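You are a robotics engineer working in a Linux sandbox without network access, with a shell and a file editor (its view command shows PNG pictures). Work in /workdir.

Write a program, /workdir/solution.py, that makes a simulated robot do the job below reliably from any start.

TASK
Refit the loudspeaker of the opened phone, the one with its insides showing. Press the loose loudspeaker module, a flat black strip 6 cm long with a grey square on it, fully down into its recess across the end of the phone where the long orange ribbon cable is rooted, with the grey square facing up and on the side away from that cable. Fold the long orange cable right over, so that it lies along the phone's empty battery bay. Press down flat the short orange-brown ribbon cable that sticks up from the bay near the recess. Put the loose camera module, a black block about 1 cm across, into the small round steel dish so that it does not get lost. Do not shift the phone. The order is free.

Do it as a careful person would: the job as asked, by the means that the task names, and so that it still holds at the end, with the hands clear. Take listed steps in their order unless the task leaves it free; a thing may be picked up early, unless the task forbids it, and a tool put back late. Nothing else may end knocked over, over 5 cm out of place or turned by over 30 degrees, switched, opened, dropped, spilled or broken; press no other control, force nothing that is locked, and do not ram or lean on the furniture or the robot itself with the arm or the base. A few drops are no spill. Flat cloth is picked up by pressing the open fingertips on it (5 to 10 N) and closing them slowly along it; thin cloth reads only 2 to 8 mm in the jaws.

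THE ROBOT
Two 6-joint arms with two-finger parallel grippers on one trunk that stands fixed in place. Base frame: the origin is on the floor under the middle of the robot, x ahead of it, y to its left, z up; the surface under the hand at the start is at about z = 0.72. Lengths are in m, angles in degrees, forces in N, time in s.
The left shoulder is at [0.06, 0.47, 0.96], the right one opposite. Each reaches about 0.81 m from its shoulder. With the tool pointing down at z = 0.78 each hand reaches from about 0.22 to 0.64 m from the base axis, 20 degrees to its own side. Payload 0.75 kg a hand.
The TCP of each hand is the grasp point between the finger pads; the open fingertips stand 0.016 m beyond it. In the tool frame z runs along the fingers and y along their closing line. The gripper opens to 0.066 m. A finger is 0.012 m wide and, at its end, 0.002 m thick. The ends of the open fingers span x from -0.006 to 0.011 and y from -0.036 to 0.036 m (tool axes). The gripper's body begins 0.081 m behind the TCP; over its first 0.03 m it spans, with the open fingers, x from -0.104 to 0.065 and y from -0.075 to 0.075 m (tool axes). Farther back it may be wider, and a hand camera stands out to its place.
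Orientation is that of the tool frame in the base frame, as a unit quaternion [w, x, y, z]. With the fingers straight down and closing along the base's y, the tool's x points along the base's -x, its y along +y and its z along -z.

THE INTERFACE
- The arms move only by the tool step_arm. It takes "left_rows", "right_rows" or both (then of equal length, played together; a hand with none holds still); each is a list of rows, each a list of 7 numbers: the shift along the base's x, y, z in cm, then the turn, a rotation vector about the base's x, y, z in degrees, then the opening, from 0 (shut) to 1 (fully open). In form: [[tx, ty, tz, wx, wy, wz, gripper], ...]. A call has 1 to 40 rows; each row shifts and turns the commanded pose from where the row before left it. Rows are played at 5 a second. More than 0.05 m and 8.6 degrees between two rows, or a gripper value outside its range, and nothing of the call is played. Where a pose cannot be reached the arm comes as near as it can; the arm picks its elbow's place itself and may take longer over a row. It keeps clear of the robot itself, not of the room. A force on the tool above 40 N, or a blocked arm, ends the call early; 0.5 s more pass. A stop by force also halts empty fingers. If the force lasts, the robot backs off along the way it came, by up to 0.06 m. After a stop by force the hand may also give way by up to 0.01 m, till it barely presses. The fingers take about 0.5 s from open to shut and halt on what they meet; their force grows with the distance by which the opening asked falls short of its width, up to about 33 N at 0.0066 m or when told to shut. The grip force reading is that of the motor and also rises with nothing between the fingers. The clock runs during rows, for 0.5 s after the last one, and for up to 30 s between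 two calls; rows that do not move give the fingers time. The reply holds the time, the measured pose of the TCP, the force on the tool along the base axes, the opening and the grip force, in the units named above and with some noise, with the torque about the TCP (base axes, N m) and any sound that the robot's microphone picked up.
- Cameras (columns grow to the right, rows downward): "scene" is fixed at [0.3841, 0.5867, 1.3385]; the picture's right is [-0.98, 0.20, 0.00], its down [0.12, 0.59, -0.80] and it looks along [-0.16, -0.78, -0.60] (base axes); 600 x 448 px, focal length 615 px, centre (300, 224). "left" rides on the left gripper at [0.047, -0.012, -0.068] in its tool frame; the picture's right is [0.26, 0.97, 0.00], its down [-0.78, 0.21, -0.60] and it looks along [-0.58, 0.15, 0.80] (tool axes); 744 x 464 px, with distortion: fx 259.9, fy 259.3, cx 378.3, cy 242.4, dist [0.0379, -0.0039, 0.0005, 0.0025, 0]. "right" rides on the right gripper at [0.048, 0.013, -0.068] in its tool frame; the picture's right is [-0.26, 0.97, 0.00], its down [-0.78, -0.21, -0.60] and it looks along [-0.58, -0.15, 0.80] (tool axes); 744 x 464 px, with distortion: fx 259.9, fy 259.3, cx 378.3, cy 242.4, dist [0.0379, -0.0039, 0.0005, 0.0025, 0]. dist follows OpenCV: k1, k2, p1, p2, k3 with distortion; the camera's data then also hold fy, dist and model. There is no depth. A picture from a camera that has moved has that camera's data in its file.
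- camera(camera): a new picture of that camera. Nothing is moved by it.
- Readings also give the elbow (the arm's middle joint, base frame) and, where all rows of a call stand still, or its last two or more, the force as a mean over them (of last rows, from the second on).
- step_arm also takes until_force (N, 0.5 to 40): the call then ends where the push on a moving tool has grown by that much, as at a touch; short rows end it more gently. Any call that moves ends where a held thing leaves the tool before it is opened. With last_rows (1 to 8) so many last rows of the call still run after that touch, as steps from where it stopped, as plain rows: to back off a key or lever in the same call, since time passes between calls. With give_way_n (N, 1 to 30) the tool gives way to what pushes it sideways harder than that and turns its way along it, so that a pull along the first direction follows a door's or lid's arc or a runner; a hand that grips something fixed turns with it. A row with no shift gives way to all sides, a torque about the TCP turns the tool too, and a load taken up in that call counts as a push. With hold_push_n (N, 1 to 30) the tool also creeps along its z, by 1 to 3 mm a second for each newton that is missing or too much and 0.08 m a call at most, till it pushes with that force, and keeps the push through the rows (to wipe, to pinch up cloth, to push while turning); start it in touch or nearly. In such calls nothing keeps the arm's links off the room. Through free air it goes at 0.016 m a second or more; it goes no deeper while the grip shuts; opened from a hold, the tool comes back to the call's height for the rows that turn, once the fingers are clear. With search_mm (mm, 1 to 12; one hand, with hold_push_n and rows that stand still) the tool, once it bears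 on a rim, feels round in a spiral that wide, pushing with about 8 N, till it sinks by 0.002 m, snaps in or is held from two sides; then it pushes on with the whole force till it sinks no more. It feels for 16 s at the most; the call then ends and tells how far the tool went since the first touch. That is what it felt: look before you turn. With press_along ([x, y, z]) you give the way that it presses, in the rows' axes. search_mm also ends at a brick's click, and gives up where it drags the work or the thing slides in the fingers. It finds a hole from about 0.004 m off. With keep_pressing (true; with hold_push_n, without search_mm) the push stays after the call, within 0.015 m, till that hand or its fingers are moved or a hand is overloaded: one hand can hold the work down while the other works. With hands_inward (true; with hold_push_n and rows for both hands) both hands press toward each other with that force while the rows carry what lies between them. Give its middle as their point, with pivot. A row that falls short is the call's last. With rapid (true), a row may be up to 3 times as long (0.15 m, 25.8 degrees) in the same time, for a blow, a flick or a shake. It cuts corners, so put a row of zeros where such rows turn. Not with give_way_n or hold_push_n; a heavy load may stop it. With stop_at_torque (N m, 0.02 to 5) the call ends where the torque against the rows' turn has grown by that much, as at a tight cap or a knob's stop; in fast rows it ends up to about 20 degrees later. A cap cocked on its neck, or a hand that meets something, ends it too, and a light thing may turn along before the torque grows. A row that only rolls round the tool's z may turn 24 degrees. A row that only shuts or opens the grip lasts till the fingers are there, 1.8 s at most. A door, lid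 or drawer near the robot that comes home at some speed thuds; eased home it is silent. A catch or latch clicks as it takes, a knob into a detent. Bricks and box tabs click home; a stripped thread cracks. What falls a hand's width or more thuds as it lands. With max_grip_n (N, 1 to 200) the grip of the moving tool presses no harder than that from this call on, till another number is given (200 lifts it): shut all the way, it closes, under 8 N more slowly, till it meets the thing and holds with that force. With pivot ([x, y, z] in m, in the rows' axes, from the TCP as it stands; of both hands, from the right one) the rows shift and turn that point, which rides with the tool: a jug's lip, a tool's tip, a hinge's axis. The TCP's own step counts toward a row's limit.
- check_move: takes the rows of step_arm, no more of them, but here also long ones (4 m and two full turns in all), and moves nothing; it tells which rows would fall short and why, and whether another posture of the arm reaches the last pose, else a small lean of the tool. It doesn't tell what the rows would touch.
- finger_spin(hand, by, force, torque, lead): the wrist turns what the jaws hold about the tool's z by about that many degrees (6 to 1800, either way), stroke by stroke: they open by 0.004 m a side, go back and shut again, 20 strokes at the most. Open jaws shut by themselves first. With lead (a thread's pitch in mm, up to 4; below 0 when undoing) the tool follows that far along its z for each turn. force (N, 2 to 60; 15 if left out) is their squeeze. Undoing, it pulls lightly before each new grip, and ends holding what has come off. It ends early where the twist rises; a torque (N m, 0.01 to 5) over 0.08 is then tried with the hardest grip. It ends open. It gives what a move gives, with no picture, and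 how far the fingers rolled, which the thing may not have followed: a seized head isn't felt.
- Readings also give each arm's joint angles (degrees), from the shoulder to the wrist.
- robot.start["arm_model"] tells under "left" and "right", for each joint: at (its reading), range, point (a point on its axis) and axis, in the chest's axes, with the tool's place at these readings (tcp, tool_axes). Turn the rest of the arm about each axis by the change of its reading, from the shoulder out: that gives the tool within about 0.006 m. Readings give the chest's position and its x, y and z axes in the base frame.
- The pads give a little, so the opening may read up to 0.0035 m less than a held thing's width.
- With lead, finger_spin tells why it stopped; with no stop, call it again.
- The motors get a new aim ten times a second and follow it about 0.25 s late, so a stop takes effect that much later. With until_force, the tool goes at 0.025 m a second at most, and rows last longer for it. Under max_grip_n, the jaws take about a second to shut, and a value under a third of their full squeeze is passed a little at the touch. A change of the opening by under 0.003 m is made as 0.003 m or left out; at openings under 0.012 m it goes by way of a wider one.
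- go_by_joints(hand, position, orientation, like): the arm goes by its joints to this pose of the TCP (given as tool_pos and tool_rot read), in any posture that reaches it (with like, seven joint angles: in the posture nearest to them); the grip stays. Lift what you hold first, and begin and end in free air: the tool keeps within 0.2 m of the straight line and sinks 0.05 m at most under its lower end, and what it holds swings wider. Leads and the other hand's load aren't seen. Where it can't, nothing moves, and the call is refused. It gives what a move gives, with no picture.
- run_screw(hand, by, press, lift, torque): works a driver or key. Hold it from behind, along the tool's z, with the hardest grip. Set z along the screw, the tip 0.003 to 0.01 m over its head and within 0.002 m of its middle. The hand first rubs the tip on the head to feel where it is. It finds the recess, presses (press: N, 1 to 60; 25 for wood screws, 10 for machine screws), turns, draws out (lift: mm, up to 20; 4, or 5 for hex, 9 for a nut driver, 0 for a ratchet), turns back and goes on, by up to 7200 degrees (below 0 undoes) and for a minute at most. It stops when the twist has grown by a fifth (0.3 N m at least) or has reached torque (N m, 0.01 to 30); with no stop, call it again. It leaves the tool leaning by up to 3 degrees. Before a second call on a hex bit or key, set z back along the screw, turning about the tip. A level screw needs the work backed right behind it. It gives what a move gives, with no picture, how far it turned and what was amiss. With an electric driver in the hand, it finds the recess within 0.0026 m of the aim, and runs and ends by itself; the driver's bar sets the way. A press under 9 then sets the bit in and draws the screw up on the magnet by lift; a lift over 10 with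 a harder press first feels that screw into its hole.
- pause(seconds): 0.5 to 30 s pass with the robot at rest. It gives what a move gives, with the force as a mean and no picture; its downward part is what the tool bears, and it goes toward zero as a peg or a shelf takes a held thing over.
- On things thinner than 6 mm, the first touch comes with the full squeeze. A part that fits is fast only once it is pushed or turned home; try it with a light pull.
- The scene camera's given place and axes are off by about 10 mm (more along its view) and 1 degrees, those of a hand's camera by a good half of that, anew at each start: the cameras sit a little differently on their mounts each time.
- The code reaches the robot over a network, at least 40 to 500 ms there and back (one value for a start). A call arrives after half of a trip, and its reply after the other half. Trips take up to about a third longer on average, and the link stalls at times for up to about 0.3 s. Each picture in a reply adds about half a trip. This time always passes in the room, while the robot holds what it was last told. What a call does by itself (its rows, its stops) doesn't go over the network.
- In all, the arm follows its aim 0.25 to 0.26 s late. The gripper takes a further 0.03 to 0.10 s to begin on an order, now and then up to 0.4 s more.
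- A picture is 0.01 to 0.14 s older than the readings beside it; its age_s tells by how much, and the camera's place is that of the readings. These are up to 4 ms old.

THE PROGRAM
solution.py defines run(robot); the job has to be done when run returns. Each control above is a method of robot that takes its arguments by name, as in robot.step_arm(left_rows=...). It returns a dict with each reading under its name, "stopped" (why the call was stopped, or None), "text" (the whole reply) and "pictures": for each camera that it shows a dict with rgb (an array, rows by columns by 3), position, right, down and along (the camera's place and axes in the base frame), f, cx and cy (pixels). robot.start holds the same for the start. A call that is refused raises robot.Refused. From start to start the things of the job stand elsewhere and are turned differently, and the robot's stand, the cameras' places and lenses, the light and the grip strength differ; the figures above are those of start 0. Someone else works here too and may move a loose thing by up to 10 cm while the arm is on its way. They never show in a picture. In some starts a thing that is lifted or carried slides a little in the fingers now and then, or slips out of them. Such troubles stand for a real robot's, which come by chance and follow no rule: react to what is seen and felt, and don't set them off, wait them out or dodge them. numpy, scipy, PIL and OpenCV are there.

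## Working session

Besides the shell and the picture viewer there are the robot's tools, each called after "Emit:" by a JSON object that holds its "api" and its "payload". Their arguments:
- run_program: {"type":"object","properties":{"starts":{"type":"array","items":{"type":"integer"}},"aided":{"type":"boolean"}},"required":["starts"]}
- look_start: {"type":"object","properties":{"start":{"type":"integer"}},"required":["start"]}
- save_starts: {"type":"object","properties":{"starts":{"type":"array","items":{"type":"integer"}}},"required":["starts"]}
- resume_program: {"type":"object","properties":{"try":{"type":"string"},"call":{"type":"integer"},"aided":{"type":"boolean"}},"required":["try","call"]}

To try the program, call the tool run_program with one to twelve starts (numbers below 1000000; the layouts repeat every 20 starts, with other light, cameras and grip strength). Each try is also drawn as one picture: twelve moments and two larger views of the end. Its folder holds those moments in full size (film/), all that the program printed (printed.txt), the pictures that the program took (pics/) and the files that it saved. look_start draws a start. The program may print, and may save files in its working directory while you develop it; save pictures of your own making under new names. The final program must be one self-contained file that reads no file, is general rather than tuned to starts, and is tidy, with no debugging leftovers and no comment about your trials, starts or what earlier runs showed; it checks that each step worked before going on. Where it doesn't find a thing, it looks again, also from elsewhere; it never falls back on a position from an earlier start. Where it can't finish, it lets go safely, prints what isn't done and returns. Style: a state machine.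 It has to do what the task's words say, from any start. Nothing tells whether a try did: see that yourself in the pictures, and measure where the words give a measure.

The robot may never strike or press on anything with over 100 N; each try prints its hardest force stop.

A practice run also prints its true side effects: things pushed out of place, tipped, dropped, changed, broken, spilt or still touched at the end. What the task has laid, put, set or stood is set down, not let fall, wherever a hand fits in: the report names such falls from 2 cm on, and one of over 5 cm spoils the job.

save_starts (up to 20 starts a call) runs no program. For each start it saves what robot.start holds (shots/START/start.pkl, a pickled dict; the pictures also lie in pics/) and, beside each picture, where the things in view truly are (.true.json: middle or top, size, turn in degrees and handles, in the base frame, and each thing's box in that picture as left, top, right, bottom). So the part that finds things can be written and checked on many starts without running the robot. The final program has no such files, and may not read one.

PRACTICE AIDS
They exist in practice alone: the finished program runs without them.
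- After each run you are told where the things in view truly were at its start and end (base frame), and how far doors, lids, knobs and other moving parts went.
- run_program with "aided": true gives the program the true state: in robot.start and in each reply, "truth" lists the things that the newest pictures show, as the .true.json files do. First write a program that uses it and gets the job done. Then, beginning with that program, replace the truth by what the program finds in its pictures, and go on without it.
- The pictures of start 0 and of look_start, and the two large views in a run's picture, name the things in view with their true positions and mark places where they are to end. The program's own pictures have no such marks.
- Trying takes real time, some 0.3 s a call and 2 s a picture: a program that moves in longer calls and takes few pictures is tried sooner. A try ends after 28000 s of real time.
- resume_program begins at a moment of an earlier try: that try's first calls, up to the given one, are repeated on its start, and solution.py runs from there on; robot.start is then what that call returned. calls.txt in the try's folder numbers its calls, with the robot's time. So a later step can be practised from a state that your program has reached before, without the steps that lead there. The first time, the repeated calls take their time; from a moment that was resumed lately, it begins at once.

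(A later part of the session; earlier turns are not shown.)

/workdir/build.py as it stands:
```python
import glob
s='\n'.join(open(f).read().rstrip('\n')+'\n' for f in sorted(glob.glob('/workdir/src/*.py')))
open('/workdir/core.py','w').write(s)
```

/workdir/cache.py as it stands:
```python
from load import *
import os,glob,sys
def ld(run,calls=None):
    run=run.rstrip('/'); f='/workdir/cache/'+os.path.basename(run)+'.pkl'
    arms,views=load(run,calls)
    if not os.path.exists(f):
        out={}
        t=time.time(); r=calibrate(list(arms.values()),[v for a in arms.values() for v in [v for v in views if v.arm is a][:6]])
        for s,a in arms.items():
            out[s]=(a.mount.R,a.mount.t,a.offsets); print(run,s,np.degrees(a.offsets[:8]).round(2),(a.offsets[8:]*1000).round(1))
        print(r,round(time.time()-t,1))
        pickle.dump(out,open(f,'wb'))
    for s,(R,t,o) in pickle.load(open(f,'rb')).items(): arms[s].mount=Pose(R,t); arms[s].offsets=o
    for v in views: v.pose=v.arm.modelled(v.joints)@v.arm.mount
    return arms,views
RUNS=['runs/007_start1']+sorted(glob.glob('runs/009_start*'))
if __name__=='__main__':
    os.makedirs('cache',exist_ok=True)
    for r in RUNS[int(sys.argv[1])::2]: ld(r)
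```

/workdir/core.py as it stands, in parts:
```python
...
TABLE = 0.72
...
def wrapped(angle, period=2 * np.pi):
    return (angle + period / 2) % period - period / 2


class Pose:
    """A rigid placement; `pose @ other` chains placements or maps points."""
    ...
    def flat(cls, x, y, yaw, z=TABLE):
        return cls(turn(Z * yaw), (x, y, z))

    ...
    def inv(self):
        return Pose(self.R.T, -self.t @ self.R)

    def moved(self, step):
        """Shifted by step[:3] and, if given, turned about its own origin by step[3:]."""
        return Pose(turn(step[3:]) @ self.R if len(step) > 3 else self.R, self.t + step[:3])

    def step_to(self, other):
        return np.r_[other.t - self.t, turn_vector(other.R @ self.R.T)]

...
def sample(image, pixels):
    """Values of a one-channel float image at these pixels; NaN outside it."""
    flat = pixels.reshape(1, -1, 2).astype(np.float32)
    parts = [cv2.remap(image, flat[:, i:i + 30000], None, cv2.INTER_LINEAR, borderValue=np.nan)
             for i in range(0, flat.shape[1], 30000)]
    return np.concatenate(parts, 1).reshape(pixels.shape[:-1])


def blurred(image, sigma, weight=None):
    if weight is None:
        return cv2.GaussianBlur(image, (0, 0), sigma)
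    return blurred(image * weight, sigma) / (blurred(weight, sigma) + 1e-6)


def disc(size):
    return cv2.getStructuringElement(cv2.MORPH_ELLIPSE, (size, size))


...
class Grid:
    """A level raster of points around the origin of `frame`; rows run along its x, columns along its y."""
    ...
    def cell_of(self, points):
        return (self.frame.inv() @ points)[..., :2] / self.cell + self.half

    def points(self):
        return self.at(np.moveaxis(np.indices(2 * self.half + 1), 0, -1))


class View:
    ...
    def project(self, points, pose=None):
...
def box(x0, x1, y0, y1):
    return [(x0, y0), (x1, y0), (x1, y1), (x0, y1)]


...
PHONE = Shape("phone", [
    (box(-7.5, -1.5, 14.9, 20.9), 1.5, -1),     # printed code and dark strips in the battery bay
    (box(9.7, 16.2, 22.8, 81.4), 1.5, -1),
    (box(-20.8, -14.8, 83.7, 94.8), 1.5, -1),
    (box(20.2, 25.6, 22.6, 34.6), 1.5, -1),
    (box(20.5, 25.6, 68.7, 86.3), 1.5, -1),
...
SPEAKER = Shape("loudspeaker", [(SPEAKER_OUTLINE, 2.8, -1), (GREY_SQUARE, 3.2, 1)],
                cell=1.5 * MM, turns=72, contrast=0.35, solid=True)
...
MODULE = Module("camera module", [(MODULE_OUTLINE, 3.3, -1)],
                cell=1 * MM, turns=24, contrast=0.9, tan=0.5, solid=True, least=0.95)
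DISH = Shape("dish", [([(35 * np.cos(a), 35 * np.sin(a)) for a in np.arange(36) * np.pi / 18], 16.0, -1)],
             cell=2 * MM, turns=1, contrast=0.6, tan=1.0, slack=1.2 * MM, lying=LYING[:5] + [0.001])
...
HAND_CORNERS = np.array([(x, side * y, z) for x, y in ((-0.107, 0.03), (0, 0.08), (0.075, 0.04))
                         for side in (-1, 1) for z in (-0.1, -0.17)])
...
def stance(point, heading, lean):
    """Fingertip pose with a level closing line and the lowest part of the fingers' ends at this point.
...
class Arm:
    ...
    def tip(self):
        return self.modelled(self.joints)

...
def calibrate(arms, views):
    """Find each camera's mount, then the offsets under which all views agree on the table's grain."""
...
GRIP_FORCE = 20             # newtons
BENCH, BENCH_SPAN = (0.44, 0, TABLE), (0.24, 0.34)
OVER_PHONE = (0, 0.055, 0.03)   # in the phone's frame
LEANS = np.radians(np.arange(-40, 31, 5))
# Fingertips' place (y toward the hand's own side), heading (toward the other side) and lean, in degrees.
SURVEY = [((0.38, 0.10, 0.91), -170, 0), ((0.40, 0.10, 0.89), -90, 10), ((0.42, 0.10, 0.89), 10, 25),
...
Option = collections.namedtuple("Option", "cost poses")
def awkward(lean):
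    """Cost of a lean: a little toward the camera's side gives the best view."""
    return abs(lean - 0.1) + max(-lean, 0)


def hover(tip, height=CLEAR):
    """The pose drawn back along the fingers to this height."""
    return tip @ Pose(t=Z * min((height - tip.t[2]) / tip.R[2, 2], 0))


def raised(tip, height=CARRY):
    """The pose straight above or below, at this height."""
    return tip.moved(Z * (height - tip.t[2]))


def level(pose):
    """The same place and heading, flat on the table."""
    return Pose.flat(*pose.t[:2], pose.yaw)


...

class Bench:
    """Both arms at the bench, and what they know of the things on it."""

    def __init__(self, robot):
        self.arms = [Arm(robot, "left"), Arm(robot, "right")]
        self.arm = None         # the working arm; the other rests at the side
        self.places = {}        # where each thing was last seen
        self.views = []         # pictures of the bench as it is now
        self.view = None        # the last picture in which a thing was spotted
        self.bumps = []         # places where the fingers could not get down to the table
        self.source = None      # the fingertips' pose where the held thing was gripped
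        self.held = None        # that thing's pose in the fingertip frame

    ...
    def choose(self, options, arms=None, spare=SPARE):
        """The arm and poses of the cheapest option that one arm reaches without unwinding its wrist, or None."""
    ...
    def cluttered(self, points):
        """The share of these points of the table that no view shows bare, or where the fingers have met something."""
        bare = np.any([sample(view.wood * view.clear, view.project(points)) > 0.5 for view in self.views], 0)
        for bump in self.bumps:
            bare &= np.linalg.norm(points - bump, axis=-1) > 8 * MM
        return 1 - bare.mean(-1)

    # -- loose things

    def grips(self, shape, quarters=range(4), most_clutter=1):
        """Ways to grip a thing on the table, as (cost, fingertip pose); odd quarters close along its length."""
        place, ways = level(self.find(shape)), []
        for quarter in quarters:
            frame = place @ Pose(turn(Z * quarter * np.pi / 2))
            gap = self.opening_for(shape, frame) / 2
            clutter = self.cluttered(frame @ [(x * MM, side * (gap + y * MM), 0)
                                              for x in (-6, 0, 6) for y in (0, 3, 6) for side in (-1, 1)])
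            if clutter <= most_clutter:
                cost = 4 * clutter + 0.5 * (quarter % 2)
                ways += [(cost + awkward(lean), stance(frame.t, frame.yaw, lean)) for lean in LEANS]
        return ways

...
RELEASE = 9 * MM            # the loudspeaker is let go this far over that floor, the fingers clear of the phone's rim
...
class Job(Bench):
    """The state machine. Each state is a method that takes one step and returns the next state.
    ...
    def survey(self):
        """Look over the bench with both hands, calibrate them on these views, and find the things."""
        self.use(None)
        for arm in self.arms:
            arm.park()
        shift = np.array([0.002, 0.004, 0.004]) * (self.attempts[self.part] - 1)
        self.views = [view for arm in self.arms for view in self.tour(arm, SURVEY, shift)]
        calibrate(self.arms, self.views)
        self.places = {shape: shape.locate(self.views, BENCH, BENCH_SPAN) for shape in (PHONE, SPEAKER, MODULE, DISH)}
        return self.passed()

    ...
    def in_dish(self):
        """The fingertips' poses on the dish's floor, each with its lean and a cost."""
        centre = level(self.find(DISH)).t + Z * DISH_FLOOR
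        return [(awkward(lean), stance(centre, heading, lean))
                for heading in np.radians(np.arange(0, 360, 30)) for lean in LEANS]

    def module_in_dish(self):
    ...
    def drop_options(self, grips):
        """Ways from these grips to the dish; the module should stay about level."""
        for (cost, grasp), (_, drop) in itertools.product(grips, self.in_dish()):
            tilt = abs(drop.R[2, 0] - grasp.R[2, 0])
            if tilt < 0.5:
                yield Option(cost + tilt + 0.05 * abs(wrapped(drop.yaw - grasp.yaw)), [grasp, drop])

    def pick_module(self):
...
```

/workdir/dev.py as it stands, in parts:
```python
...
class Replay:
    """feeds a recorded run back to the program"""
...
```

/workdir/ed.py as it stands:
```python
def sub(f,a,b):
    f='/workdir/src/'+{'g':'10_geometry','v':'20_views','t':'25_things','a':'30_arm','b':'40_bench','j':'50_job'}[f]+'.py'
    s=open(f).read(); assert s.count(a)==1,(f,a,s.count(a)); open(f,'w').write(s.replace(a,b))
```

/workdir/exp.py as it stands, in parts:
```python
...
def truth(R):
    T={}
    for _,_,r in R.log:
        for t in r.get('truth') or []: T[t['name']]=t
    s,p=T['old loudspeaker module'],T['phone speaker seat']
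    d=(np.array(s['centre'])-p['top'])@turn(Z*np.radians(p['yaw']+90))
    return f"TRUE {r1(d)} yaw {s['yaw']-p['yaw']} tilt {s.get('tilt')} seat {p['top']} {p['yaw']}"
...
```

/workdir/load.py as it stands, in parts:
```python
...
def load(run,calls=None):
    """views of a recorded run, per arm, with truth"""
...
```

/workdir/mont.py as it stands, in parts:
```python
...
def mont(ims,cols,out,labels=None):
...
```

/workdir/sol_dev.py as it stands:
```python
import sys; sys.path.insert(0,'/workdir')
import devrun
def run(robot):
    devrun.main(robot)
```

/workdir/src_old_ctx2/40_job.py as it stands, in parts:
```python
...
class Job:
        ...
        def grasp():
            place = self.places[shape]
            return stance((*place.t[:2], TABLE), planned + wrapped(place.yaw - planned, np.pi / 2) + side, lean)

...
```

```bash
cd /workdir && ls runs/043_start77/pics | head -4; python3 - <<'E'
import json,glob,numpy as np
for f in sorted(glob.glob('runs/043_start77/pics/*.json')):
    d=json.load(open(f))
    if 'scene' in f: continue
    p=np.array(d['position']); 
    if 'right' in f.split('/')[-1] and int(f.split('/')[-1][:3])>29: print(f.split('/')[-1],p.round(3),np.round(d['along'],2))
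E
grep -n -B3 -A3 "stop" runs/043_start83/calls.txt | head; tail -3 runs/043_start83/calls.txt; python3 - <<'E'
import json
d=json.load(open('/workdir/shots/17/pics/000_scene.true.json')) if False else None
import glob
fs=glob.glob('/workdir/shots/17/**/*.true.json',recursive=True)
seen={}
for f in fs:
    d=json.load(open(f)); L=d if isinstance(d,list) else d.get('things',d)
    for t in L:
        if 'size' in t and t['size'][-1]>0.025: seen[t['name']]=(t.get('middle'),t['size'],t.get('turn_deg',t.get('turn')))
for k,v in seen.items(): print(k,v)
print(L[0])
E
```

```text
000_left.json
000_left.png
000_right.json
000_right.png
030_right.json [ 0.431 -0.11   0.99 ] [-0.2   0.13 -0.97]
032_right.json [ 0.499 -0.035  0.972] [-0.09  0.13 -0.99]
035_right.json [0.392 0.01  0.967] [-0.23  0.08 -0.97]
037_right.json [ 0.416 -0.112  0.944] [-0.45  0.38 -0.81]
040_right.json [0.266 0.044 0.937] [ 0.47 -0.18 -0.86]
043_right.json [ 0.384 -0.016  0.927] [-0.49  0.24 -0.84]
046_right.json [0.266 0.045 0.934] [ 0.46 -0.19 -0.86]
055_right.json [0.267 0.045 0.93 ] [ 0.47 -0.18 -0.86]
058_right.json [ 0.383 -0.014  0.934] [-0.49  0.25 -0.84]
107_right.json [0.467 0.003 0.938] [-0.16 -0.24 -0.96]
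109_right.json [0.465 0.037 0.846] [-0.17 -0.24 -0.96]
120_right.json [ 0.489 -0.118  0.85 ] [-0.18 -0.22 -0.96]
131_right.json [ 0.5   -0.15   0.929] [-0.49  0.23 -0.84]
133_right.json [ 0.505 -0.151  0.859] [-0.48  0.24 -0.84]
216_right.json [ 0.497 -0.149  0.929] [-0.49  0.23 -0.84]
218_right.json [ 0.505 -0.151  0.857] [-0.48  0.24 -0.84]
221_right.json [0.267 0.04  0.936] [ 0.47 -0.19 -0.86]
223_right.json [0.312 0.056 0.936] [-0.22 -0.45 -0.87]
225_right.json [0.311 0.005 0.834] [-0.23 -0.45 -0.86]
226 490.2 s camera
227 493.7 s step_arm
228 498.6 s step_arm
phone speaker seat (None, [0.023, 0.062], None)
blue flux box (None, [0.015, 0.062, 0.05], None)
solder paste box (None, [0.034, 0.04, 0.026], None)
{'name': 'old loudspeaker module', 'centre': [0.437, 0.05, 0.722], 'size': [0.021, 0.059, 0.003], 'yaw': -90.0, 'tilt': 0, 'foot_top_z': [0.72, 0.723], 'box': [264, 98, 286, 154]}
```

```bash
cd /workdir && python3 - <<'E'
import cv2,glob,numpy as np
fs=sorted(glob.glob('runs/043_start77/film/*.png'))
I=[cv2.imread(f).astype(np.float32).mean(2) for f in fs]
print(I[0].shape)
h,w=I[0].shape
for f,a,b in zip(fs[1:],I,I[1:]):
    r=(slice(int(.55*h),int(.85*h)),slice(0,int(.17*w)))
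    print(f.split('/')[-1],np.abs(cv2.GaussianBlur(a-b,(0,0),1.5))[r].mean().round(2))
E
awk '{printf "%s:%s%s ",$1,$2,substr($4,1,1)}' runs/043_start77/calls.txt | cut -c1-1500
```

```text
(400, 640)
01_17s.png 1.1
02_48s.png 2.31
03_94s.png 0.1
04_115s.png 0.12
05_153s.png 2.24
06_183s.png 0.08
07_236s.png 2.56
08_283s.png 3.93
09_334s.png 2.62
10_413s.png 0.15
11_467s.png 0.62
1:1.2g 2:2.6g 3:5.4s 4:7.2s 5:7.5c 6:11.2s 7:11.5c 8:17.4s 9:17.7c 10:20.2s 11:20.4c 12:23.0s 13:23.3c 14:26.4s 15:26.7c 16:33.7s 17:36.5s 18:38.3s 19:38.6c 20:42.4s 21:42.6c 22:48.4s 23:48.7c 24:51.3s 25:51.5c 26:54.1s 27:54.4c 28:57.5s 29:57.8c 30:87.0s 31:87.3c 32:93.9s 33:94.1c 34:100.7s 35:101.0c 36:103.4s 37:105.7s 38:107.5s 39:114.9s 40:117.2s 41:119.2s 42:119.6c 43:126.2s 44:126.5c 45:134.1s 46:136.7s 47:139.1s 48:139.4c 49:142.0s 50:143.8s 51:145.5s 52:152.5s 53:153.9s 54:155.1s 55:156.3s 56:157.5s 57:161.1s 58:162.9s 59:163.1c 60:169.5s 61:169.8c 62:176.2s 63:176.5c 64:182.9s 65:183.2c 66:189.5s 67:189.8c 68:191.7s 69:194.3s 70:196.4s 71:199.6s 72:200.9s 73:202.1s 74:203.3s 75:204.5s 76:208.1s 77:209.7s 78:209.9c 79:216.3s 80:216.6c 81:224.3s 82:227.1s 83:232.5s 84:232.8c 85:235.9s 86:236.2c 87:238.5s 88:240.0s 89:241.6s 90:243.2s 91:244.4s 92:246.4s 93:248.6s 94:252.8s 95:253.0c 96:255.0s 97:257.0s 98:258.6s 99:260.2s 100:262.0s 101:263.5s 102:267.1s 103:275.9s 104:276.9s 105:277.2c 106:279.8s 107:280.1c 108:283.2s 109:290.9s 110:293.5s 111:297.3s 112:297.5c 113:300.7s 114:301.0c 115:303.2s 116:304.8s 117:306.4s 118:307.5s 119:308.7s 120:310.7s 121:313.0s 122:313.3c 123:317.6s 124:317.9c 125:320.3s 126:321.3s 127:322.3s 128:323.4s 129:325.0s 130:326.0s 131:327.0s 132:328.0s 133:329.0s 134:330.0s 135:331.0s 136:332.5s 137:333.5s 138:334.5s 139:335.5s 140:335.7c 141:338.0s 142:341.6s 143:345.4s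 144:345.7c 145:349.7s 146:349.9c 147:353.1s 148:353.4c 149:357.0s 150:359
```

```bash
cd /workdir && python3 - <<'E'
import cv2,glob,numpy as np
fs=sorted(glob.glob('runs/043_start77/film/*.png'))
for f in fs:
    a=cv2.imread(f).astype(float); blue=(a[...,0]-a[...,2])>5
    print(f.split('/')[-1],[int(np.flatnonzero(blue[r,:130]).max()) for r in (280,300,320,340)])
E
```

```text
00_0s.png [129, 129, 121, 108]
01_17s.png [129, 129, 120, 108]
02_48s.png [129, 129, 120, 108]
03_94s.png [129, 129, 120, 108]
04_115s.png [129, 129, 120, 108]
05_153s.png [129, 129, 120, 108]
06_183s.png [129, 129, 120, 108]
07_236s.png [129, 129, 120, 108]
08_283s.png [129, 128, 115, 104]
09_334s.png [129, 128, 116, 104]
10_413s.png [129, 128, 116, 104]
11_467s.png [129, 128, 116, 104]
```

```bash
cd /workdir && cat > t61.py <<'E'
import pickle,glob,json,numpy as np
T={}
for f in glob.glob('shots/*/**/*.true.json',recursive=True):
    d=json.load(open(f)); L=d if isinstance(d,list) else d.get('things',d)
    seat=[t for t in L if t['name']=='phone speaker seat']
    if not seat: continue
    s=np.array(seat[0].get('top') or seat[0].get('centre'))[:2]
    for t in L:
        if 'size' in t and len(t['size'])==3: T.setdefault(t['name'],(np.array(t['centre'])-[*s,0],t['size'],t.get('yaw'),t.get('foot_top_z')))
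for r in glob.glob('runs/042_start6[1-6]'):
    d=pickle.load(open(r+'/rec.pkl','rb'))
    s=np.array([t for t in d['start']['truth'] if t['name']=='phone speaker seat'][0].get('top'))[:2]
    for n,k,rep in d['log']:
        for t in rep.get('truth',[]):
            if 'size' in t and len(t['size'])==3: T.setdefault(t['name'],(np.array(t['centre'])-[*s,0],t['size'],t.get('yaw'),t.get('foot_top_z')))
T={k:v for k,v in T.items() if v[3] and v[3][1]>0.745}
pickle.dump(T,open('tall.pkl','wb'))
for k,v in T.items(): print(k,v[0].round(3),*v[1:])
E
python3 t61.py; cat load.py; cat mont.py | head -20
```

```text
blue flux box [0.169 0.272 0.75 ] [0.015, 0.062, 0.05] -46.0 [0.724, 0.775]
solder paste box [0.136 0.291 0.738] [0.034, 0.04, 0.026] -115.0 [0.725, 0.751]
small parts cabinet [ 0.203 -0.392  0.798] [0.264, 0.14, 0.156] 90.0 [0.72, 0.876]
wipes box [0.21  0.333 0.761] [0.042, 0.046, 0.026] -47.0 [0.748, 0.774]
screen cleaner spray [0.148 0.503 0.832] [0.099, 0.052, 0.225] 0.0 [0.72, 0.945]
stickers box [0.181 0.37  0.754] [0.04, 0.05, 0.036] -45.0 [0.736, 0.772]
amber heat tape roll [0.141 0.336 0.74 ] [0.042, 0.041, 0.03] -90.0 [0.724, 0.755]
clear parts tub [0.168 0.326 0.75 ] [0.112, 0.157, 0.06] -46.0 [0.72, 0.781]
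from core import *
from dev import *
import pickle,time
def load(run,calls=None):
    """views of a recorded run, per arm, with truth"""
    R=Replay(run); arms={s:Arm(R,s) for s in ('left','right')}
    views=[]; T={}
    for t in R.start.get('truth',[]) or []: T[t['name']]=t
    for n,(name,kw,r) in enumerate(R.rec):
        T=dict(T)
        for t in r.get('truth',[]) or []: T[t['name']]=t
        if name=='camera':
            if kw['camera']=='scene' or (calls is not None and n+1 not in calls and n>=30): continue
            a=arms[kw['camera']]; R.n=n; v=a.photograph(); v.truth=T; v.call=n+1; v.seen={t['name'] for t in r.get('truth',[]) or []}; views.append(v)
        elif 'left_tool_pos' in r:
            for a in arms.values(): a._take(r)
    try:
        for v,t in zip(views,pickle.load(open(run+'/tags.pkl','rb'))): v.tag=t[1]
    except FileNotFoundError: pass
    return arms,views
import sys,cv2,numpy as np
def mont(ims,cols,out,labels=None):
    h=max(i.shape[0] for i in ims); w=max(i.shape[1] for i in ims)
    rows=(len(ims)+cols-1)//cols
    M=np.zeros((rows*h,cols*w,3),np.uint8)
    for k,i in enumerate(ims):
        if i.ndim==2: i=cv2.cvtColor(i,cv2.COLOR_GRAY2BGR)
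        i=np.ascontiguousarray(i)
        if labels: cv2.putText(i,str(labels[k]),(4,16),0,0.5,(0,255,255),1)
        M[k//cols*h:k//cols*h+i.shape[0],k%cols*w:k%cols*w+i.shape[1]]=i
    cv2.imwrite(out,M)
if __name__=='__main__':
    cols=int(sys.argv[1]); fs=sys.argv[2:]
    mont([cv2.imread(f) for f in fs],cols,'/workdir/v/m.png',[f.split('/')[-1] for f in fs])
```

```bash
cd /workdir && cat > t62.py <<'E'
from cache import *
from mont import mont
import sys
T=pickle.load(open('tall.pkl','rb'))
def bare(views,points): return np.any([sample(v.wood*v.clear,v.project(points))>0.5 for v in views],0)
ims=[];labs=[]
for run in sys.argv[1:]:
    arms,views=ld('runs/'+run,[])
    s=np.array(views[0].truth['phone speaker seat']['top'])
    t=time.time()
    g=Grid(Pose(t=BENCH),0.3,0.5,0.01); P=g.points()
    H=np.full(P.shape[:2],0.2,np.float32)
    for h in np.arange(0.18,-0.01,-0.02): H[bare(views,P+Z*h)]=h
    print(run,s,round(time.time()-t,2))
    im=cv2.applyColorMap(cv2.resize((H/0.2*255).astype(np.uint8),None,fx=5,fy=5,interpolation=0),cv2.COLORMAP_JET)
    for k,(c,sz,yaw,_) in T.items():
        pts=Pose.flat(c[0]+s[0],c[1]+s[1],np.radians(yaw))@[(x*sz[0]/2,y*sz[1]/2,0) for x,y in box(-1,1,-1,1)]
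        cv2.polylines(im,[np.round((g.cell_of(pts)[:,::-1]+.5)*5).astype(np.int32)],True,(255,255,255),1)
    ims.append(im[::-1,::-1]); labs.append(run)
mont(ims,2,'v/m.png',labs)
E
python3 t62.py 042_start65 042_start63 042_start62 042_start69
```

```text
042_start65 [ 0.292 -0.028  0.722] 0.05
runs/042_start63 left [ 0.06 -0.53  0.14 -1.39  0.09 -0.59  0.17  0.39] [ 0.9 -0.8 -2.5 -0.2 -0.9 -1.5]
runs/042_start63 right [ 0.29  0.34 -0.24  0.46 -1.53 -1.01 -0.03  0.07] [-0.9  0.8  2.7 -0.9  0.3  0.4]
None 15.1
042_start63 [ 0.342 -0.128  0.722] 0.06
runs/042_start62 left [ 0.3  -1.01  0.08 -1.36  0.24 -0.49  0.21  0.94] [-2.6  0.6 -0.2  0.5  0.3 -1.2]
runs/042_start62 right [-0.35  0.08  0.14  1.45  1.45  1.42 -0.12 -0.22] [ 2.6 -0.6  2.3  0.4 -1.7  1.1]
None 14.6
042_start62 [0.392 0.022 0.722] 0.05
runs/042_start69 left [ 0.44  1.17 -0.45 -1.1   0.02  0.48 -0.28 -0.58] [ 0.8 -3.2  0.8  0.1 -0.6 -0.8]
runs/042_start69 right [ 0.63 -0.09 -0.23 -2.51  0.3   0.49 -0.32 -0.14] [-0.8  3.2 -2.4 -0.6  0.2 -0.2]
None 16.4
042_start69 [0.342 0.072 0.722] 0.06
```

View /workdir/v/m.png

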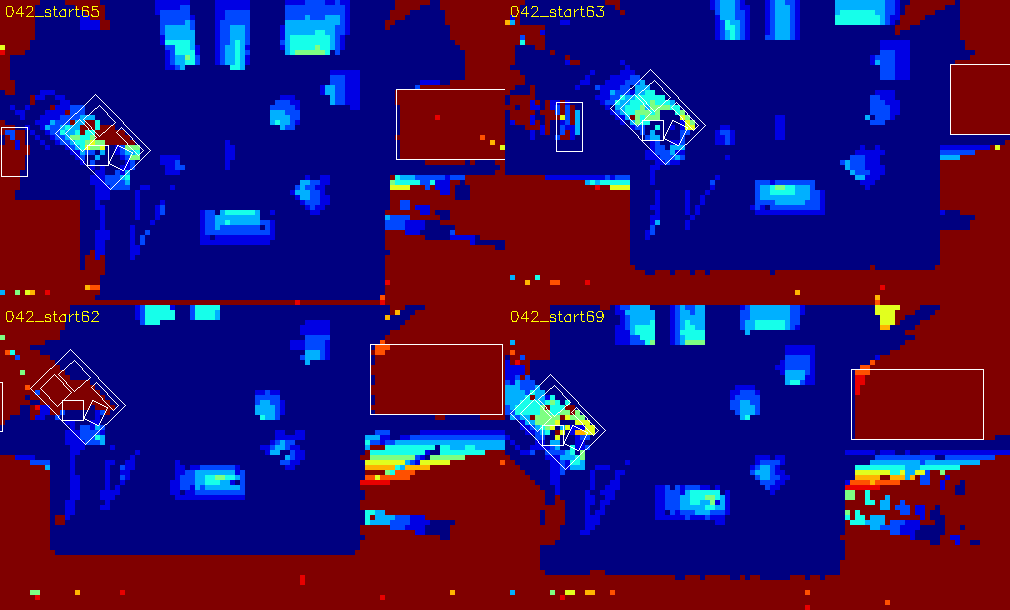

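```bash
cd /workdir && python3 - <<'E'
from ed import sub
sub('b','''BENCH, BENCH_SPAN = (0.44, 0, TABLE), (0.24, 0.34)
''','''BENCH, BENCH_SPAN = (0.44, 0, TABLE), (0.24, 0.34)
CHART = Grid(Pose(t=BENCH), 0.32, 0.56, 0.01)
TALL = 0.25                 # the height that is feared where no view shows the table
''')
sub('b','''

class Bench:''','''

def shows_table(views, points):
    """Whether one of these views shows the bare table at or behind each point, so that nothing stands there."""
    return np.any([sample(view.wood * view.clear, view.project(points)) > 0.5 for view in views], 0)


def skyline(views):
    """For each spot of the chart, a height that nothing on it or close to it exceeds."""
    heights = np.full(CHART.points().shape[:2], TALL, np.float32)
    for height in np.linspace(0.18, 0, 10):
        heights[shows_table(views, CHART.points() + Z * height)] = height
    return blurred(cv2.dilate(heights, disc(5)), 1.5)


class Bench:''')
sub('b','''        self.bumps = []         #''','''        self.skyline = None     # how high the things on the bench may stand
        self.bumps = []         #''')
sub('b','''        bare = np.any([sample(view.wood * view.clear, view.project(points)) > 0.5 for view in self.views], 0)
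''','''        bare = shows_table(self.views, points)
''')
sub('b','''        return 1 - bare.mean(-1)
''','''        return 1 - bare.mean(-1)

    def hindrance(self, tip):
        """Cost of a fingertip pose: of its lean, and of how deep the hand may come among tall things on its way there."""
        corners = tip @ np.vstack([HAND_CORNERS - Z * back for back in (0, 0.04, 0.08)])
        depth = sample(self.skyline, CHART.cell_of(corners)[:, ::-1]) + TABLE - corners[:, 2]
        return awkward(np.arcsin(tip.R[2, 0])) + 20 * np.nan_to_num(depth).max(initial=0)
''')
sub('b','''                cost = 4 * clutter + 0.5 * (quarter % 2)
                ways += [(cost + awkward(lean), stance(frame.t, frame.yaw, lean)) for lean in LEANS]
''','''                tips = [stance(frame.t, frame.yaw, lean) for lean in LEANS]
                ways += [(4 * clutter + 0.5 * (quarter % 2) + self.hindrance(tip), tip) for tip in tips]
''')
sub('j','''        calibrate(self.arms, self.views)
''','''        calibrate(self.arms, self.views)
        self.skyline = skyline(self.views)
''')
sub('j','''"""The fingertips' poses on the dish's floor, each with its lean and a cost."""''','''"""The fingertips' poses on the dish's floor, as (cost, pose)."""''')
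sub('j','''        return [(awkward(lean), stance(centre, heading, lean))
                for heading in np.radians(np.arange(0, 360, 30)) for lean in LEANS]
''','''        tips = [stance(centre, heading, lean) for heading in np.radians(np.arange(0, 360, 30)) for lean in LEANS]
        return [(self.hindrance(tip), tip) for tip in tips]
''')
sub('j','''        for (cost, grasp), (_, drop) in itertools.product(grips, self.in_dish()):
            tilt = abs(drop.R[2, 0] - grasp.R[2, 0])
            if tilt < 0.5:
                yield Option(cost + tilt + 0.05 * abs(wrapped(drop.yaw - grasp.yaw)), [grasp, drop])
''','''        for (cost, grasp), (drop_cost, drop) in itertools.product(grips, self.in_dish()):
            tilt = abs(drop.R[2, 0] - grasp.R[2, 0])
            if tilt < 0.5:
                yield Option(cost + drop_cost / 2 + tilt + 0.05 * abs(wrapped(drop.yaw - grasp.yaw)), [grasp, drop])
''')
E
python3 build.py; python3 -c "
from core import *
for l in (-.3,.2): print(np.arcsin(stance((0,0,0),1,l).R[2,0]))"
cat > t63.py <<'E'
from cache import *
import sys,core
T=pickle.load(open('tall.pkl','rb'))
HULL=np.vstack([HAND_CORNERS,[(x,y,-0.216) for x,y in ((.045,0),(-.045,0),(0,.045),(0,-.045))]])
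HULL=np.vstack([HULL]+[(a+b)/2 for a,b in itertools.combinations(HULL,2)])
def clearance(tips,s):
    P=np.vstack([t@HULL for t in tips]); best=(9,'')
    for k,(c,sz,yaw,_) in T.items():
        q=np.abs(Pose.flat(c[0]+s[0],c[1]+s[1],np.radians(yaw),c[2]).inv()@P)-np.array(sz)/2
        d=np.where((q<0).all(1),q.max(1),np.linalg.norm(np.maximum(q,0),axis=1)).min()
        best=min(best,(d,k))
    return best
def between(a,b,n=6):
    st=a.step_to(b); return [a.moved(st*k/n) for k in range(n+1)]
rng=np.random.default_rng(int(sys.argv[1]))
for run in sys.argv[2:]:
    arms,views=ld('runs/'+run,[])
    s=np.array(views[0].truth['phone speaker seat']['top'])
    J=Job(Replay('runs/'+run)); J.arms=list(arms.values()); J.views=views; sky=skyline(views)
    J.cluttered=lambda p:0
    J.places[PHONE]=Pose.flat(s[0],s[1]+.002,np.radians(-2))
    res=[]
    for k in range(24):
        def jolt(): 
            a=rng.uniform(0,6.3); return rng.uniform(.05,.1)*np.array([np.cos(a),np.sin(a)])
        d=s[:2]+[rng.uniform(.15,.22),rng.uniform(-.12,.02)]; m=s[:2]+[rng.uniform(.09,.2),rng.uniform(-.1,.125)]; p=s[:2]+[.145,.078]
        if k%3==0: d=d+jolt()
        if k%3==1: m=m+jolt()
        J.places[DISH]=Pose.flat(*d,0); J.places[MODULE]=Pose.flat(*m,rng.uniform(-3,3)); J.places[SPEAKER]=Pose.flat(*(p+jolt()),rng.uniform(-.3,.3))
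        row=[]
        for J.skyline in (sky*0,sky):
            if k%3==2:
                plan=J.choose([Option(c,[g,J.seat(RELEASE)@level(J.places[SPEAKER]).inv()@g]) for c,g in J.grips(SPEAKER,(1,3),.2)])
            else: plan=J.choose(J.drop_options(J.grips(MODULE)))
            if plan is None: row.append(None); continue
            g,dr=plan[1]
            c=clearance(between(hover(g),g)+between(raised(g),raised(dr))+between(dr,hover(dr)),s)
            row.append((round(c[0]*1000),c[1][:7],plan[0].side[0],[(round(np.degrees(q.yaw)),round(np.degrees(np.arcsin(q.R[2,0])))) for q in plan[1]]))
        res.append(row)
        if row[0] and (row[0][0]<10 or row[1][0]<15): print(' ','DMS'[k%3],(d-s[:2]).round(2),(m-s[:2]).round(2),*row)
    print(run,'none',sum(r[0] is None for r in res),'changed',sum(r[0]!=r[1] for r in res),'hits',[sum(r[i][0]<5 for r in res if r[0]) for i in (0,1)],flush=True)
E
(python3 t63.py 1 042_start65 042_start63 > v/a.txt 2>&1 &  python3 t63.py 2 042_start62 042_start69 > v/b.txt 2>&1; wait); cat v/a.txt v/b.txt
```

```text
-0.3
0.19999999999999998
  M [ 0.18 -0.11] [0.11 0.06] (6, 'small p', 'r', [(117, 15), (120, 15)]) (54, 'small p', 'r', [(117, 15), (150, 15)])
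  M [ 0.2  -0.07] [0.19 0.02] (3, 'small p', 'r', [(106, 30), (120, 30)]) (15, 'small p', 'r', [(106, 30), (120, 25)])
042_start65 none 2 changed 4 hits [1, 0]
  M [ 0.17 -0.12] [ 0.26 -0.03] (-38, 'small p', 'r', [(87, 30), (90, 30)]) (63, 'small p', 'r', [(-3, 15), (0, 15)])
  S [ 0.15 -0.11] [0.12 0.03] (-12, 'clear p', 'l', [(-79, 25), (-92, 25)]) (-12, 'clear p', 'l', [(-79, 25), (-92, 25)])
042_start63 none 2 changed 3 hits [2, 1]
  D [ 0.1  -0.13] [ 0.18 -0.08] (-17, 'small p', 'r', [(73, 30), (60, 30)]) (7, 'small p', 'r', [(-107, -30), (-120, 0)])
  M [ 0.18 -0.07] [ 0.18 -0.05] (-4, 'small p', 'r', [(-110, -40), (-120, -30)]) (-4, 'small p', 'r', [(-110, -40), (-120, -30)])
  D [ 0.2  -0.06] [0.12 0.01] (0, 'small p', 'r', [(-101, -40), (-120, -40)]) (39, 'small p', 'r', [(-101, -40), (-150, -35)])
042_start62 none 11 changed 4 hits [3, 1]
  M [ 0.2  -0.09] [ 0.13 -0.16] (-4, 'small p', 'r', [(54, 20), (60, 25)]) (30, 'small p', 'r', [(-126, 5), (30, 25)])
  M [ 0.19 -0.1 ] [ 0.08 -0.06] (2, 'small p', 'r', [(72, 10), (60, 20)]) (2, 'small p', 'r', [(72, 10), (60, 20)])
042_start69 none 0 changed 4 hits [2, 1]
```

```bash
cd /workdir && python3 - <<'E'
from ed import sub
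sub('b','''    return blurred(cv2.dilate(heights, disc(5)), 1.5)''','''    return blurred(cv2.dilate(heights, disc(5)), 1.5) + TABLE + 0.02''')
sub('b','''"""For each spot of the chart, a height that nothing on it or close to it exceeds."""''','''"""For each spot of the chart, a height that is safely over whatever stands on it or close to it."""''')
sub('b','''[:, ::-1]) + TABLE - corners[:, 2]''','''[:, ::-1]) - corners[:, 2]''')
sub('b','''"""Cost of a fingertip pose: of its lean, and of how deep the hand may come among tall things on its way there."""''','''"""Cost of a fingertip pose: of its lean, and of how deep the hand may get among tall things on its way."""''')
E
python3 build.py
python3 - <<'E'
import json,glob,numpy as np
for f in sorted(glob.glob('runs/043_start83/pics/*.json')):
    d=json.load(open(f))
    if 'scene' in f: continue
    p=np.array(d['position']); 
    if 85<int(f.split('/')[-1][:3])<190: print(f.split('/')[-1],p.round(3),np.round(d['along'],2))
E
awk '$1>78 && $1<150 {printf "%s:%s%s ",$1,$2,substr($4,1,1)}' runs/043_start83/calls.txt
```

```text
096_right.json [ 0.377 -0.091  0.931] [-0.5   0.16 -0.85]
099_right.json [ 0.435 -0.116  0.93 ] [-0.5   0.16 -0.85]
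103_right.json [ 0.51  -0.069  0.935] [-0.2  -0.02 -0.98]
106_right.json [ 0.54  -0.025  0.841] [-0.2  -0.01 -0.98]
131_right.json [ 0.555 -0.26   0.932] [-0.51  0.15 -0.85]
133_right.json [ 0.561 -0.261  0.858] [-0.51  0.16 -0.85]
137_right.json [ 0.496 -0.232  0.931] [ 0.49 -0.18 -0.85]
139_right.json [ 0.489 -0.23   0.858] [ 0.49 -0.17 -0.85]
144_right.json [ 0.349 -0.138  1.03 ] [-0.26  0.15 -0.95]
146_right.json [ 0.473 -0.162  1.024] [-0.2   0.22 -0.95]
149_right.json [ 0.446 -0.037  0.995] [-0.14  0.1  -0.99]
153_right.json [ 0.515 -0.069  0.934] [-0.21 -0.02 -0.98]
155_right.json [ 0.54  -0.019  0.843] [-0.2  -0.02 -0.98]
166_right.json [ 0.535 -0.249  0.85 ] [-0.18 -0.   -0.98]
175_right.json [ 0.554 -0.259  0.928] [-0.52  0.14 -0.84]
178_right.json [ 0.559 -0.259  0.856] [-0.51  0.16 -0.85]
182_right.json [ 0.504 -0.044  0.932] [-0.17 -0.44 -0.88]
189_right.json [ 0.502 -0.027  0.836] [-0.17 -0.44 -0.88]
79:162.6s 80:162.8c 81:171.8s 82:172.7s 83:172.9c 84:176.1s 85:177.0s 86:177.2c 87:179.5s 88:181.0s 89:181.9s 90:182.8s 91:183.7s 92:185.2s 93:186.3s 94:187.5s 95:189.0s 96:190.5s 97:192.7s 98:194.4s 99:195.3s 100:197.0s 101:199.3s 102:203.0s 103:211.2s 104:212.3g 105:214.8s 106:221.5s 107:221.7c 108:224.2s 109:224.4c 110:227.4s 111:233.7s 112:233.9c 113:236.4s 114:236.7c 115:239.7s 116:248.4s 117:249.3s 118:249.6c 119:252.1s 120:252.3c 121:255.8s 122:256.0c 123:265.9s 124:274.4s 125:274.6c 126:277.9s 127:278.1c 128:280.5s 129:281.4s 130:282.9s 131:284.1s 132:285.3s 133:286.4s 134:288.3s 135:290.4s 136:296.1s 137:296.4c 138:298.4s 139:300.2s 140:302.1s 141:303.7s 142:307.4s 143:316.2s 144:323.1s 145:323.3c 146:325.8s 147:326.0c 148:329.1s 149:337.9s 
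```

```bash
cd /workdir && cp solution.py sol_043.py && cp sol_dev.py solution.py && cat dev.py | head -60
```

```text
"""dev only: logging proxy"""
import pickle,sys,traceback,numpy as np
np.set_printoptions(suppress=True,linewidth=200)
SHORT={'old loudspeaker module':'spk','phone speaker seat':'seat','wide orange flat cable':'root','wide cable middle':'mid','wide cable plug':'plug','short brown flat cable':'short','front camera module':'mod','steel screw dish':'dish'}
class Rec:
    def __init__(s,robot): s._r=robot; s.start=robot.start; s.Refused=robot.Refused; s.log=[]; s.seen={}
    def __getattr__(s,name):
        f=getattr(s._r,name)
        def call(**kw):
            r=f(**kw); s.log.append((name,kw,r))
            extra=[l for l in r['text'].split('\n') if not l.startswith(('time_s','left_','right_','chest','taken')) and 'joints allow' not in l]
            if extra or r.get('stopped'): print('   [call %d %s]'%(len(s.log),name),r.get('stopped'),extra)
            s.watch(r)
            return r
        return call
    def watch(s,r):
        out=[]
        for t in r.get('truth') or []:
            k=SHORT.get(t['name'])
            if not k: continue
            val=t['now'] if 'now' in t else (*(t.get('centre') or t['top']),t.get('yaw'),t.get('tilt'))
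            if s.seen.get(k)!=val: out.append(f'{k}={val}'); s.seen[k]=val
        if out: print('   [call %d truth]'%len(s.log),' '.join(out))
    def save(s): pickle.dump(dict(start=s.start,log=s.log),open('rec.pkl','wb'))
class Refused(Exception): pass
class End(BaseException): pass
class Replay:
    """feeds a recorded run back to the program"""
    Refused=Refused
    def __init__(s,run): d=pickle.load(open(run+'/rec.pkl','rb')); s.start=d['start']; s.rec=d['log']; s.n=0
    def __getattr__(s,name):
        if name.startswith('__'): raise AttributeError(name)
        def call(**kw):
            if s.n>=len(s.rec) or s.rec[s.n][0]!=name: raise End(f'replay ends at {s.n}')
            s.n+=1; return s.rec[s.n-1][2]
        return call
```

Emit:
{"api": "run_program", "payload": {"starts": [83,77], "aided": true}}

```text
start 83: the program ran to its end; ended at 417 s after 213 calls; force stops 0; side effects: none; picture: runs/044_start83/film.png
truly, at the start (base frame, m): old loudspeaker module middle [0.487, -0.05, 0.722], turned -90.0 degrees; phone speaker seat top [0.342, -0.128, 0.722], turned -92.0 degrees; wide orange flat cable middle [0.375, -0.125, 0.742], turned to 60.0 degrees (shut 0.0, open 180.0); short brown flat cable middle [0.321, -0.102, 0.738], turned to 52.0 degrees (shut 0.0, open 100.0); front camera module middle [0.532, -0.003, 0.722], turned -30.0 degrees; steel screw dish middle [0.523, -0.245, 0.728], turned -177.0 degrees; ports drawer middle [0.549, -0.433, 0.839], slid to 0.0 (shut 0.0, open 0.105); brackets drawer middle [0.549, -0.433, 0.788], slid to 0.0 (shut 0.0, open 0.105); small parts cabinet middle [0.545, -0.52, 0.798], turned 90.0 degrees; scrap drawer middle [0.549, -0.433, 0.737], slid to 0.0 (shut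 0.0, open 0.105); new phone battery lead middle [0.567, -0.301, 0.723], turned to -0.1 degrees (shut -10.0, open 170.0); old phone battery pull tab middle [0.436, -0.244, 0.722], turned to -9.0 degrees (shut -9.0, open 180.0); wide cable plug middle [0.389, -0.161, 0.791], turned to -11.0 degrees (shut -25.0, open 1.0); old phone battery middle [0.408, -0.216, 0.722], turned -136.0 degrees; new phone battery middle [0.618, -0.28, 0.722], turned 0.0 degrees; fine tweezer leaf middle [0.335, 0.068, 0.724], turned to 8.2 degrees (shut 0.0, open 8.0)
truly, at the end (base frame, m): old loudspeaker module middle [0.342, -0.128, 0.724], turned -92.0 degrees; phone speaker seat top [0.342, -0.128, 0.722], turned -92.0 degrees; wide orange flat cable middle [0.371, -0.099, 0.727], turned to 180.0 degrees (shut 0.0, open 180.0); short brown flat cable middle [0.321, -0.094, 0.723], turned to -0.0 degrees (shut 0.0, open 100.0); front camera module middle [0.521, -0.244, 0.726], turned 59.0 degrees; steel screw dish middle [0.523, -0.245, 0.728], turned -177.0 degrees; ports drawer middle [0.549, -0.433, 0.839], slid to 0.0 (shut 0.0, open 0.105); old phone battery pull tab middle [0.436, -0.244, 0.722], turned to -9.0 degrees (shut -9.0, open 180.0); brackets drawer middle [0.549, -0.433, 0.788], slid to 0.0 (shut 0.0, open 0.105); old blue toothbrush middle [0.347, 0.204, 0.727], turned -90.0 degrees; old phone battery middle [0.408, -0.216, 0.722], turned -136.0 degrees; clear parts tub middle [0.51, 0.198, 0.75], turned -46.0 degrees; black pry card middle [0.439, 0.183, 0.72], turned -90.0 degrees; small parts cabinet middle [0.545, -0.52, 0.798], turned 90.0 degrees; solder paste box middle [0.478, 0.164, 0.738], turned -115.0 degrees; old phone battery lead middle [0.43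, -0.165, 0.723], turned to -0.1 degrees (shut -10.0, open 170.0)
truly, parts that move: wide orange flat cable turns from 0 (shut) to 180 (open) degrees: 60 at the start, 60 to 180 on the way, 180 at the end; short brown flat cable turns from 0 (shut) to 100 (open) degrees: 52 at the start, -0 to 52 on the way, -0 at the end; ports drawer slides from 0 (shut) to 105 (open) mm: 0 at the start, 0 to 0 on the way, 0 at the end; brackets drawer slides from 0 (shut) to 105 (open) mm: 0 at the start, 0 to 0 on the way, 0 at the end; scrap drawer slides from 0 (shut) to 105 (open) mm: 0 at the start, 0 to 0 on the way, 0 at the end; new phone battery lead turns from -10 (shut) to 170 (open) degrees: -0.1 at the start, -0.1 to -0.1 on the way, -0.1 at the end; old phone battery pull tab turns from -9 (shut) to 180 (open) degrees: -9 at the start, -9 to -9 on the way, -9 at the end; wide cable plug turns from -25 (shut) to 1 (open) degrees: -11 at the start, -11 to -3.3 on the way, -3.3 at the end

start 77: the program ran to its end; ended at 534 s after 222 calls; force stops 0; side effects: none; picture: runs/044_start77/film.png
truly, at the start (base frame, m): old loudspeaker module middle [0.437, 0.05, 0.722], turned -90.0 degrees; phone speaker seat top [0.292, -0.028, 0.722], turned -92.0 degrees; wide orange flat cable middle [0.325, -0.025, 0.742], turned to 60.0 degrees (shut 0.0, open 180.0); short brown flat cable middle [0.271, -0.002, 0.738], turned to 52.0 degrees (shut 0.0, open 100.0); front camera module middle [0.446, 0.028, 0.722], turned 100.0 degrees; steel screw dish middle [0.472, -0.133, 0.728], turned 5.0 degrees; ports drawer middle [0.499, -0.333, 0.839], slid to 0.0 (shut 0.0, open 0.105); brackets drawer middle [0.499, -0.333, 0.788], slid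 to 0.0 (shut 0.0, open 0.105); swivel cap middle [0.385, 0.159, 0.728], turned to 0.0 degrees (shut 0.0, open 360.0); precision screwdriver middle [0.338, 0.194, 0.726], turned -37.0 degrees; blue flux box middle [0.461, 0.244, 0.75], turned -46.0 degrees; sim eject pin middle [0.367, 0.206, 0.72], turned -90.0 degrees; solder paste box middle [0.428, 0.264, 0.738], turned -115.0 degrees; white pry card middle [0.419, 0.163, 0.72], turned -90.0 degrees; small parts cabinet middle [0.495, -0.42, 0.798], turned 90.0 degrees; navy tin lid middle [0.399, 0.283, 0.736], turned -90.0 degrees
truly, at the end (base frame, m): old loudspeaker module middle [0.293, -0.03, 0.724], turned -91.0 degrees; phone speaker seat top [0.292, -0.029, 0.722], turned -92.0 degrees; wide orange flat cable middle [0.321, 0.0, 0.727], turned to 180.0 degrees (shut 0.0, open 180.0); short brown flat cable middle [0.271, 0.005, 0.723], turned to -0.0 degrees (shut 0.0, open 100.0); front camera module middle [0.472, -0.133, 0.726], turned 91.0 degrees; steel screw dish middle [0.472, -0.133, 0.728], turned 5.0 degrees; ports drawer middle [0.499, -0.333, 0.839], slid to 0.0 (shut 0.0, open 0.105); brackets drawer middle [0.499, -0.333, 0.788], slid to 0.0 (shut 0.0, open 0.105); small parts cabinet middle [0.495, -0.42, 0.798], turned 90.0 degrees; stickers box middle [0.473, 0.343, 0.754], turned -45.0 degrees; navy tin lid middle [0.399, 0.283, 0.736], turned -90.0 degrees; amber heat tape roll middle [0.433, 0.308, 0.74], turned -90.0 degrees; wipes box middle [0.502, 0.305, 0.761], turned -47.0 degrees; solder paste box middle [0.428, 0.264, 0.738], turned -115.0 degrees; clear parts tub middle [0.46, 0.298, 0.75], turned -46.0 degrees; blue flux box middle [0.461, 0.244, 0.75], turned -46.0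 degrees
truly, parts that move: wide orange flat cable turns from 0 (shut) to 180 (open) degrees: 60 at the start, 60 to 180 on the way, 180 at the end; short brown flat cable turns from 0 (shut) to 100 (open) degrees: 52 at the start, -0 to 52 on the way, -0 at the end; ports drawer slides from 0 (shut) to 105 (open) mm: 0 at the start, 0 to 0 on the way, 0 at the end; brackets drawer slides from 0 (shut) to 105 (open) mm: 0 at the start, 0 to 0 on the way, 0 at the end; swivel cap turns from 0 (shut) to 360 (open) degrees: 0 at the start, 0 to 0 on the way, 0 at the end; screen cleaner spray trigger turns from 0 (shut) to 20 (open) degrees: -0 at the start, -0 to -0 on the way, -0 at the end; scrap drawer slides from 0 (shut) to 105 (open) mm: 0 at the start, 0 to 0 on the way, 0 at the end; new phone battery lead turns from -10 (shut) to 170 (open) degrees: -0.1 at the start, -0.1 to -0.1 on the way, -0.1 at the end
```

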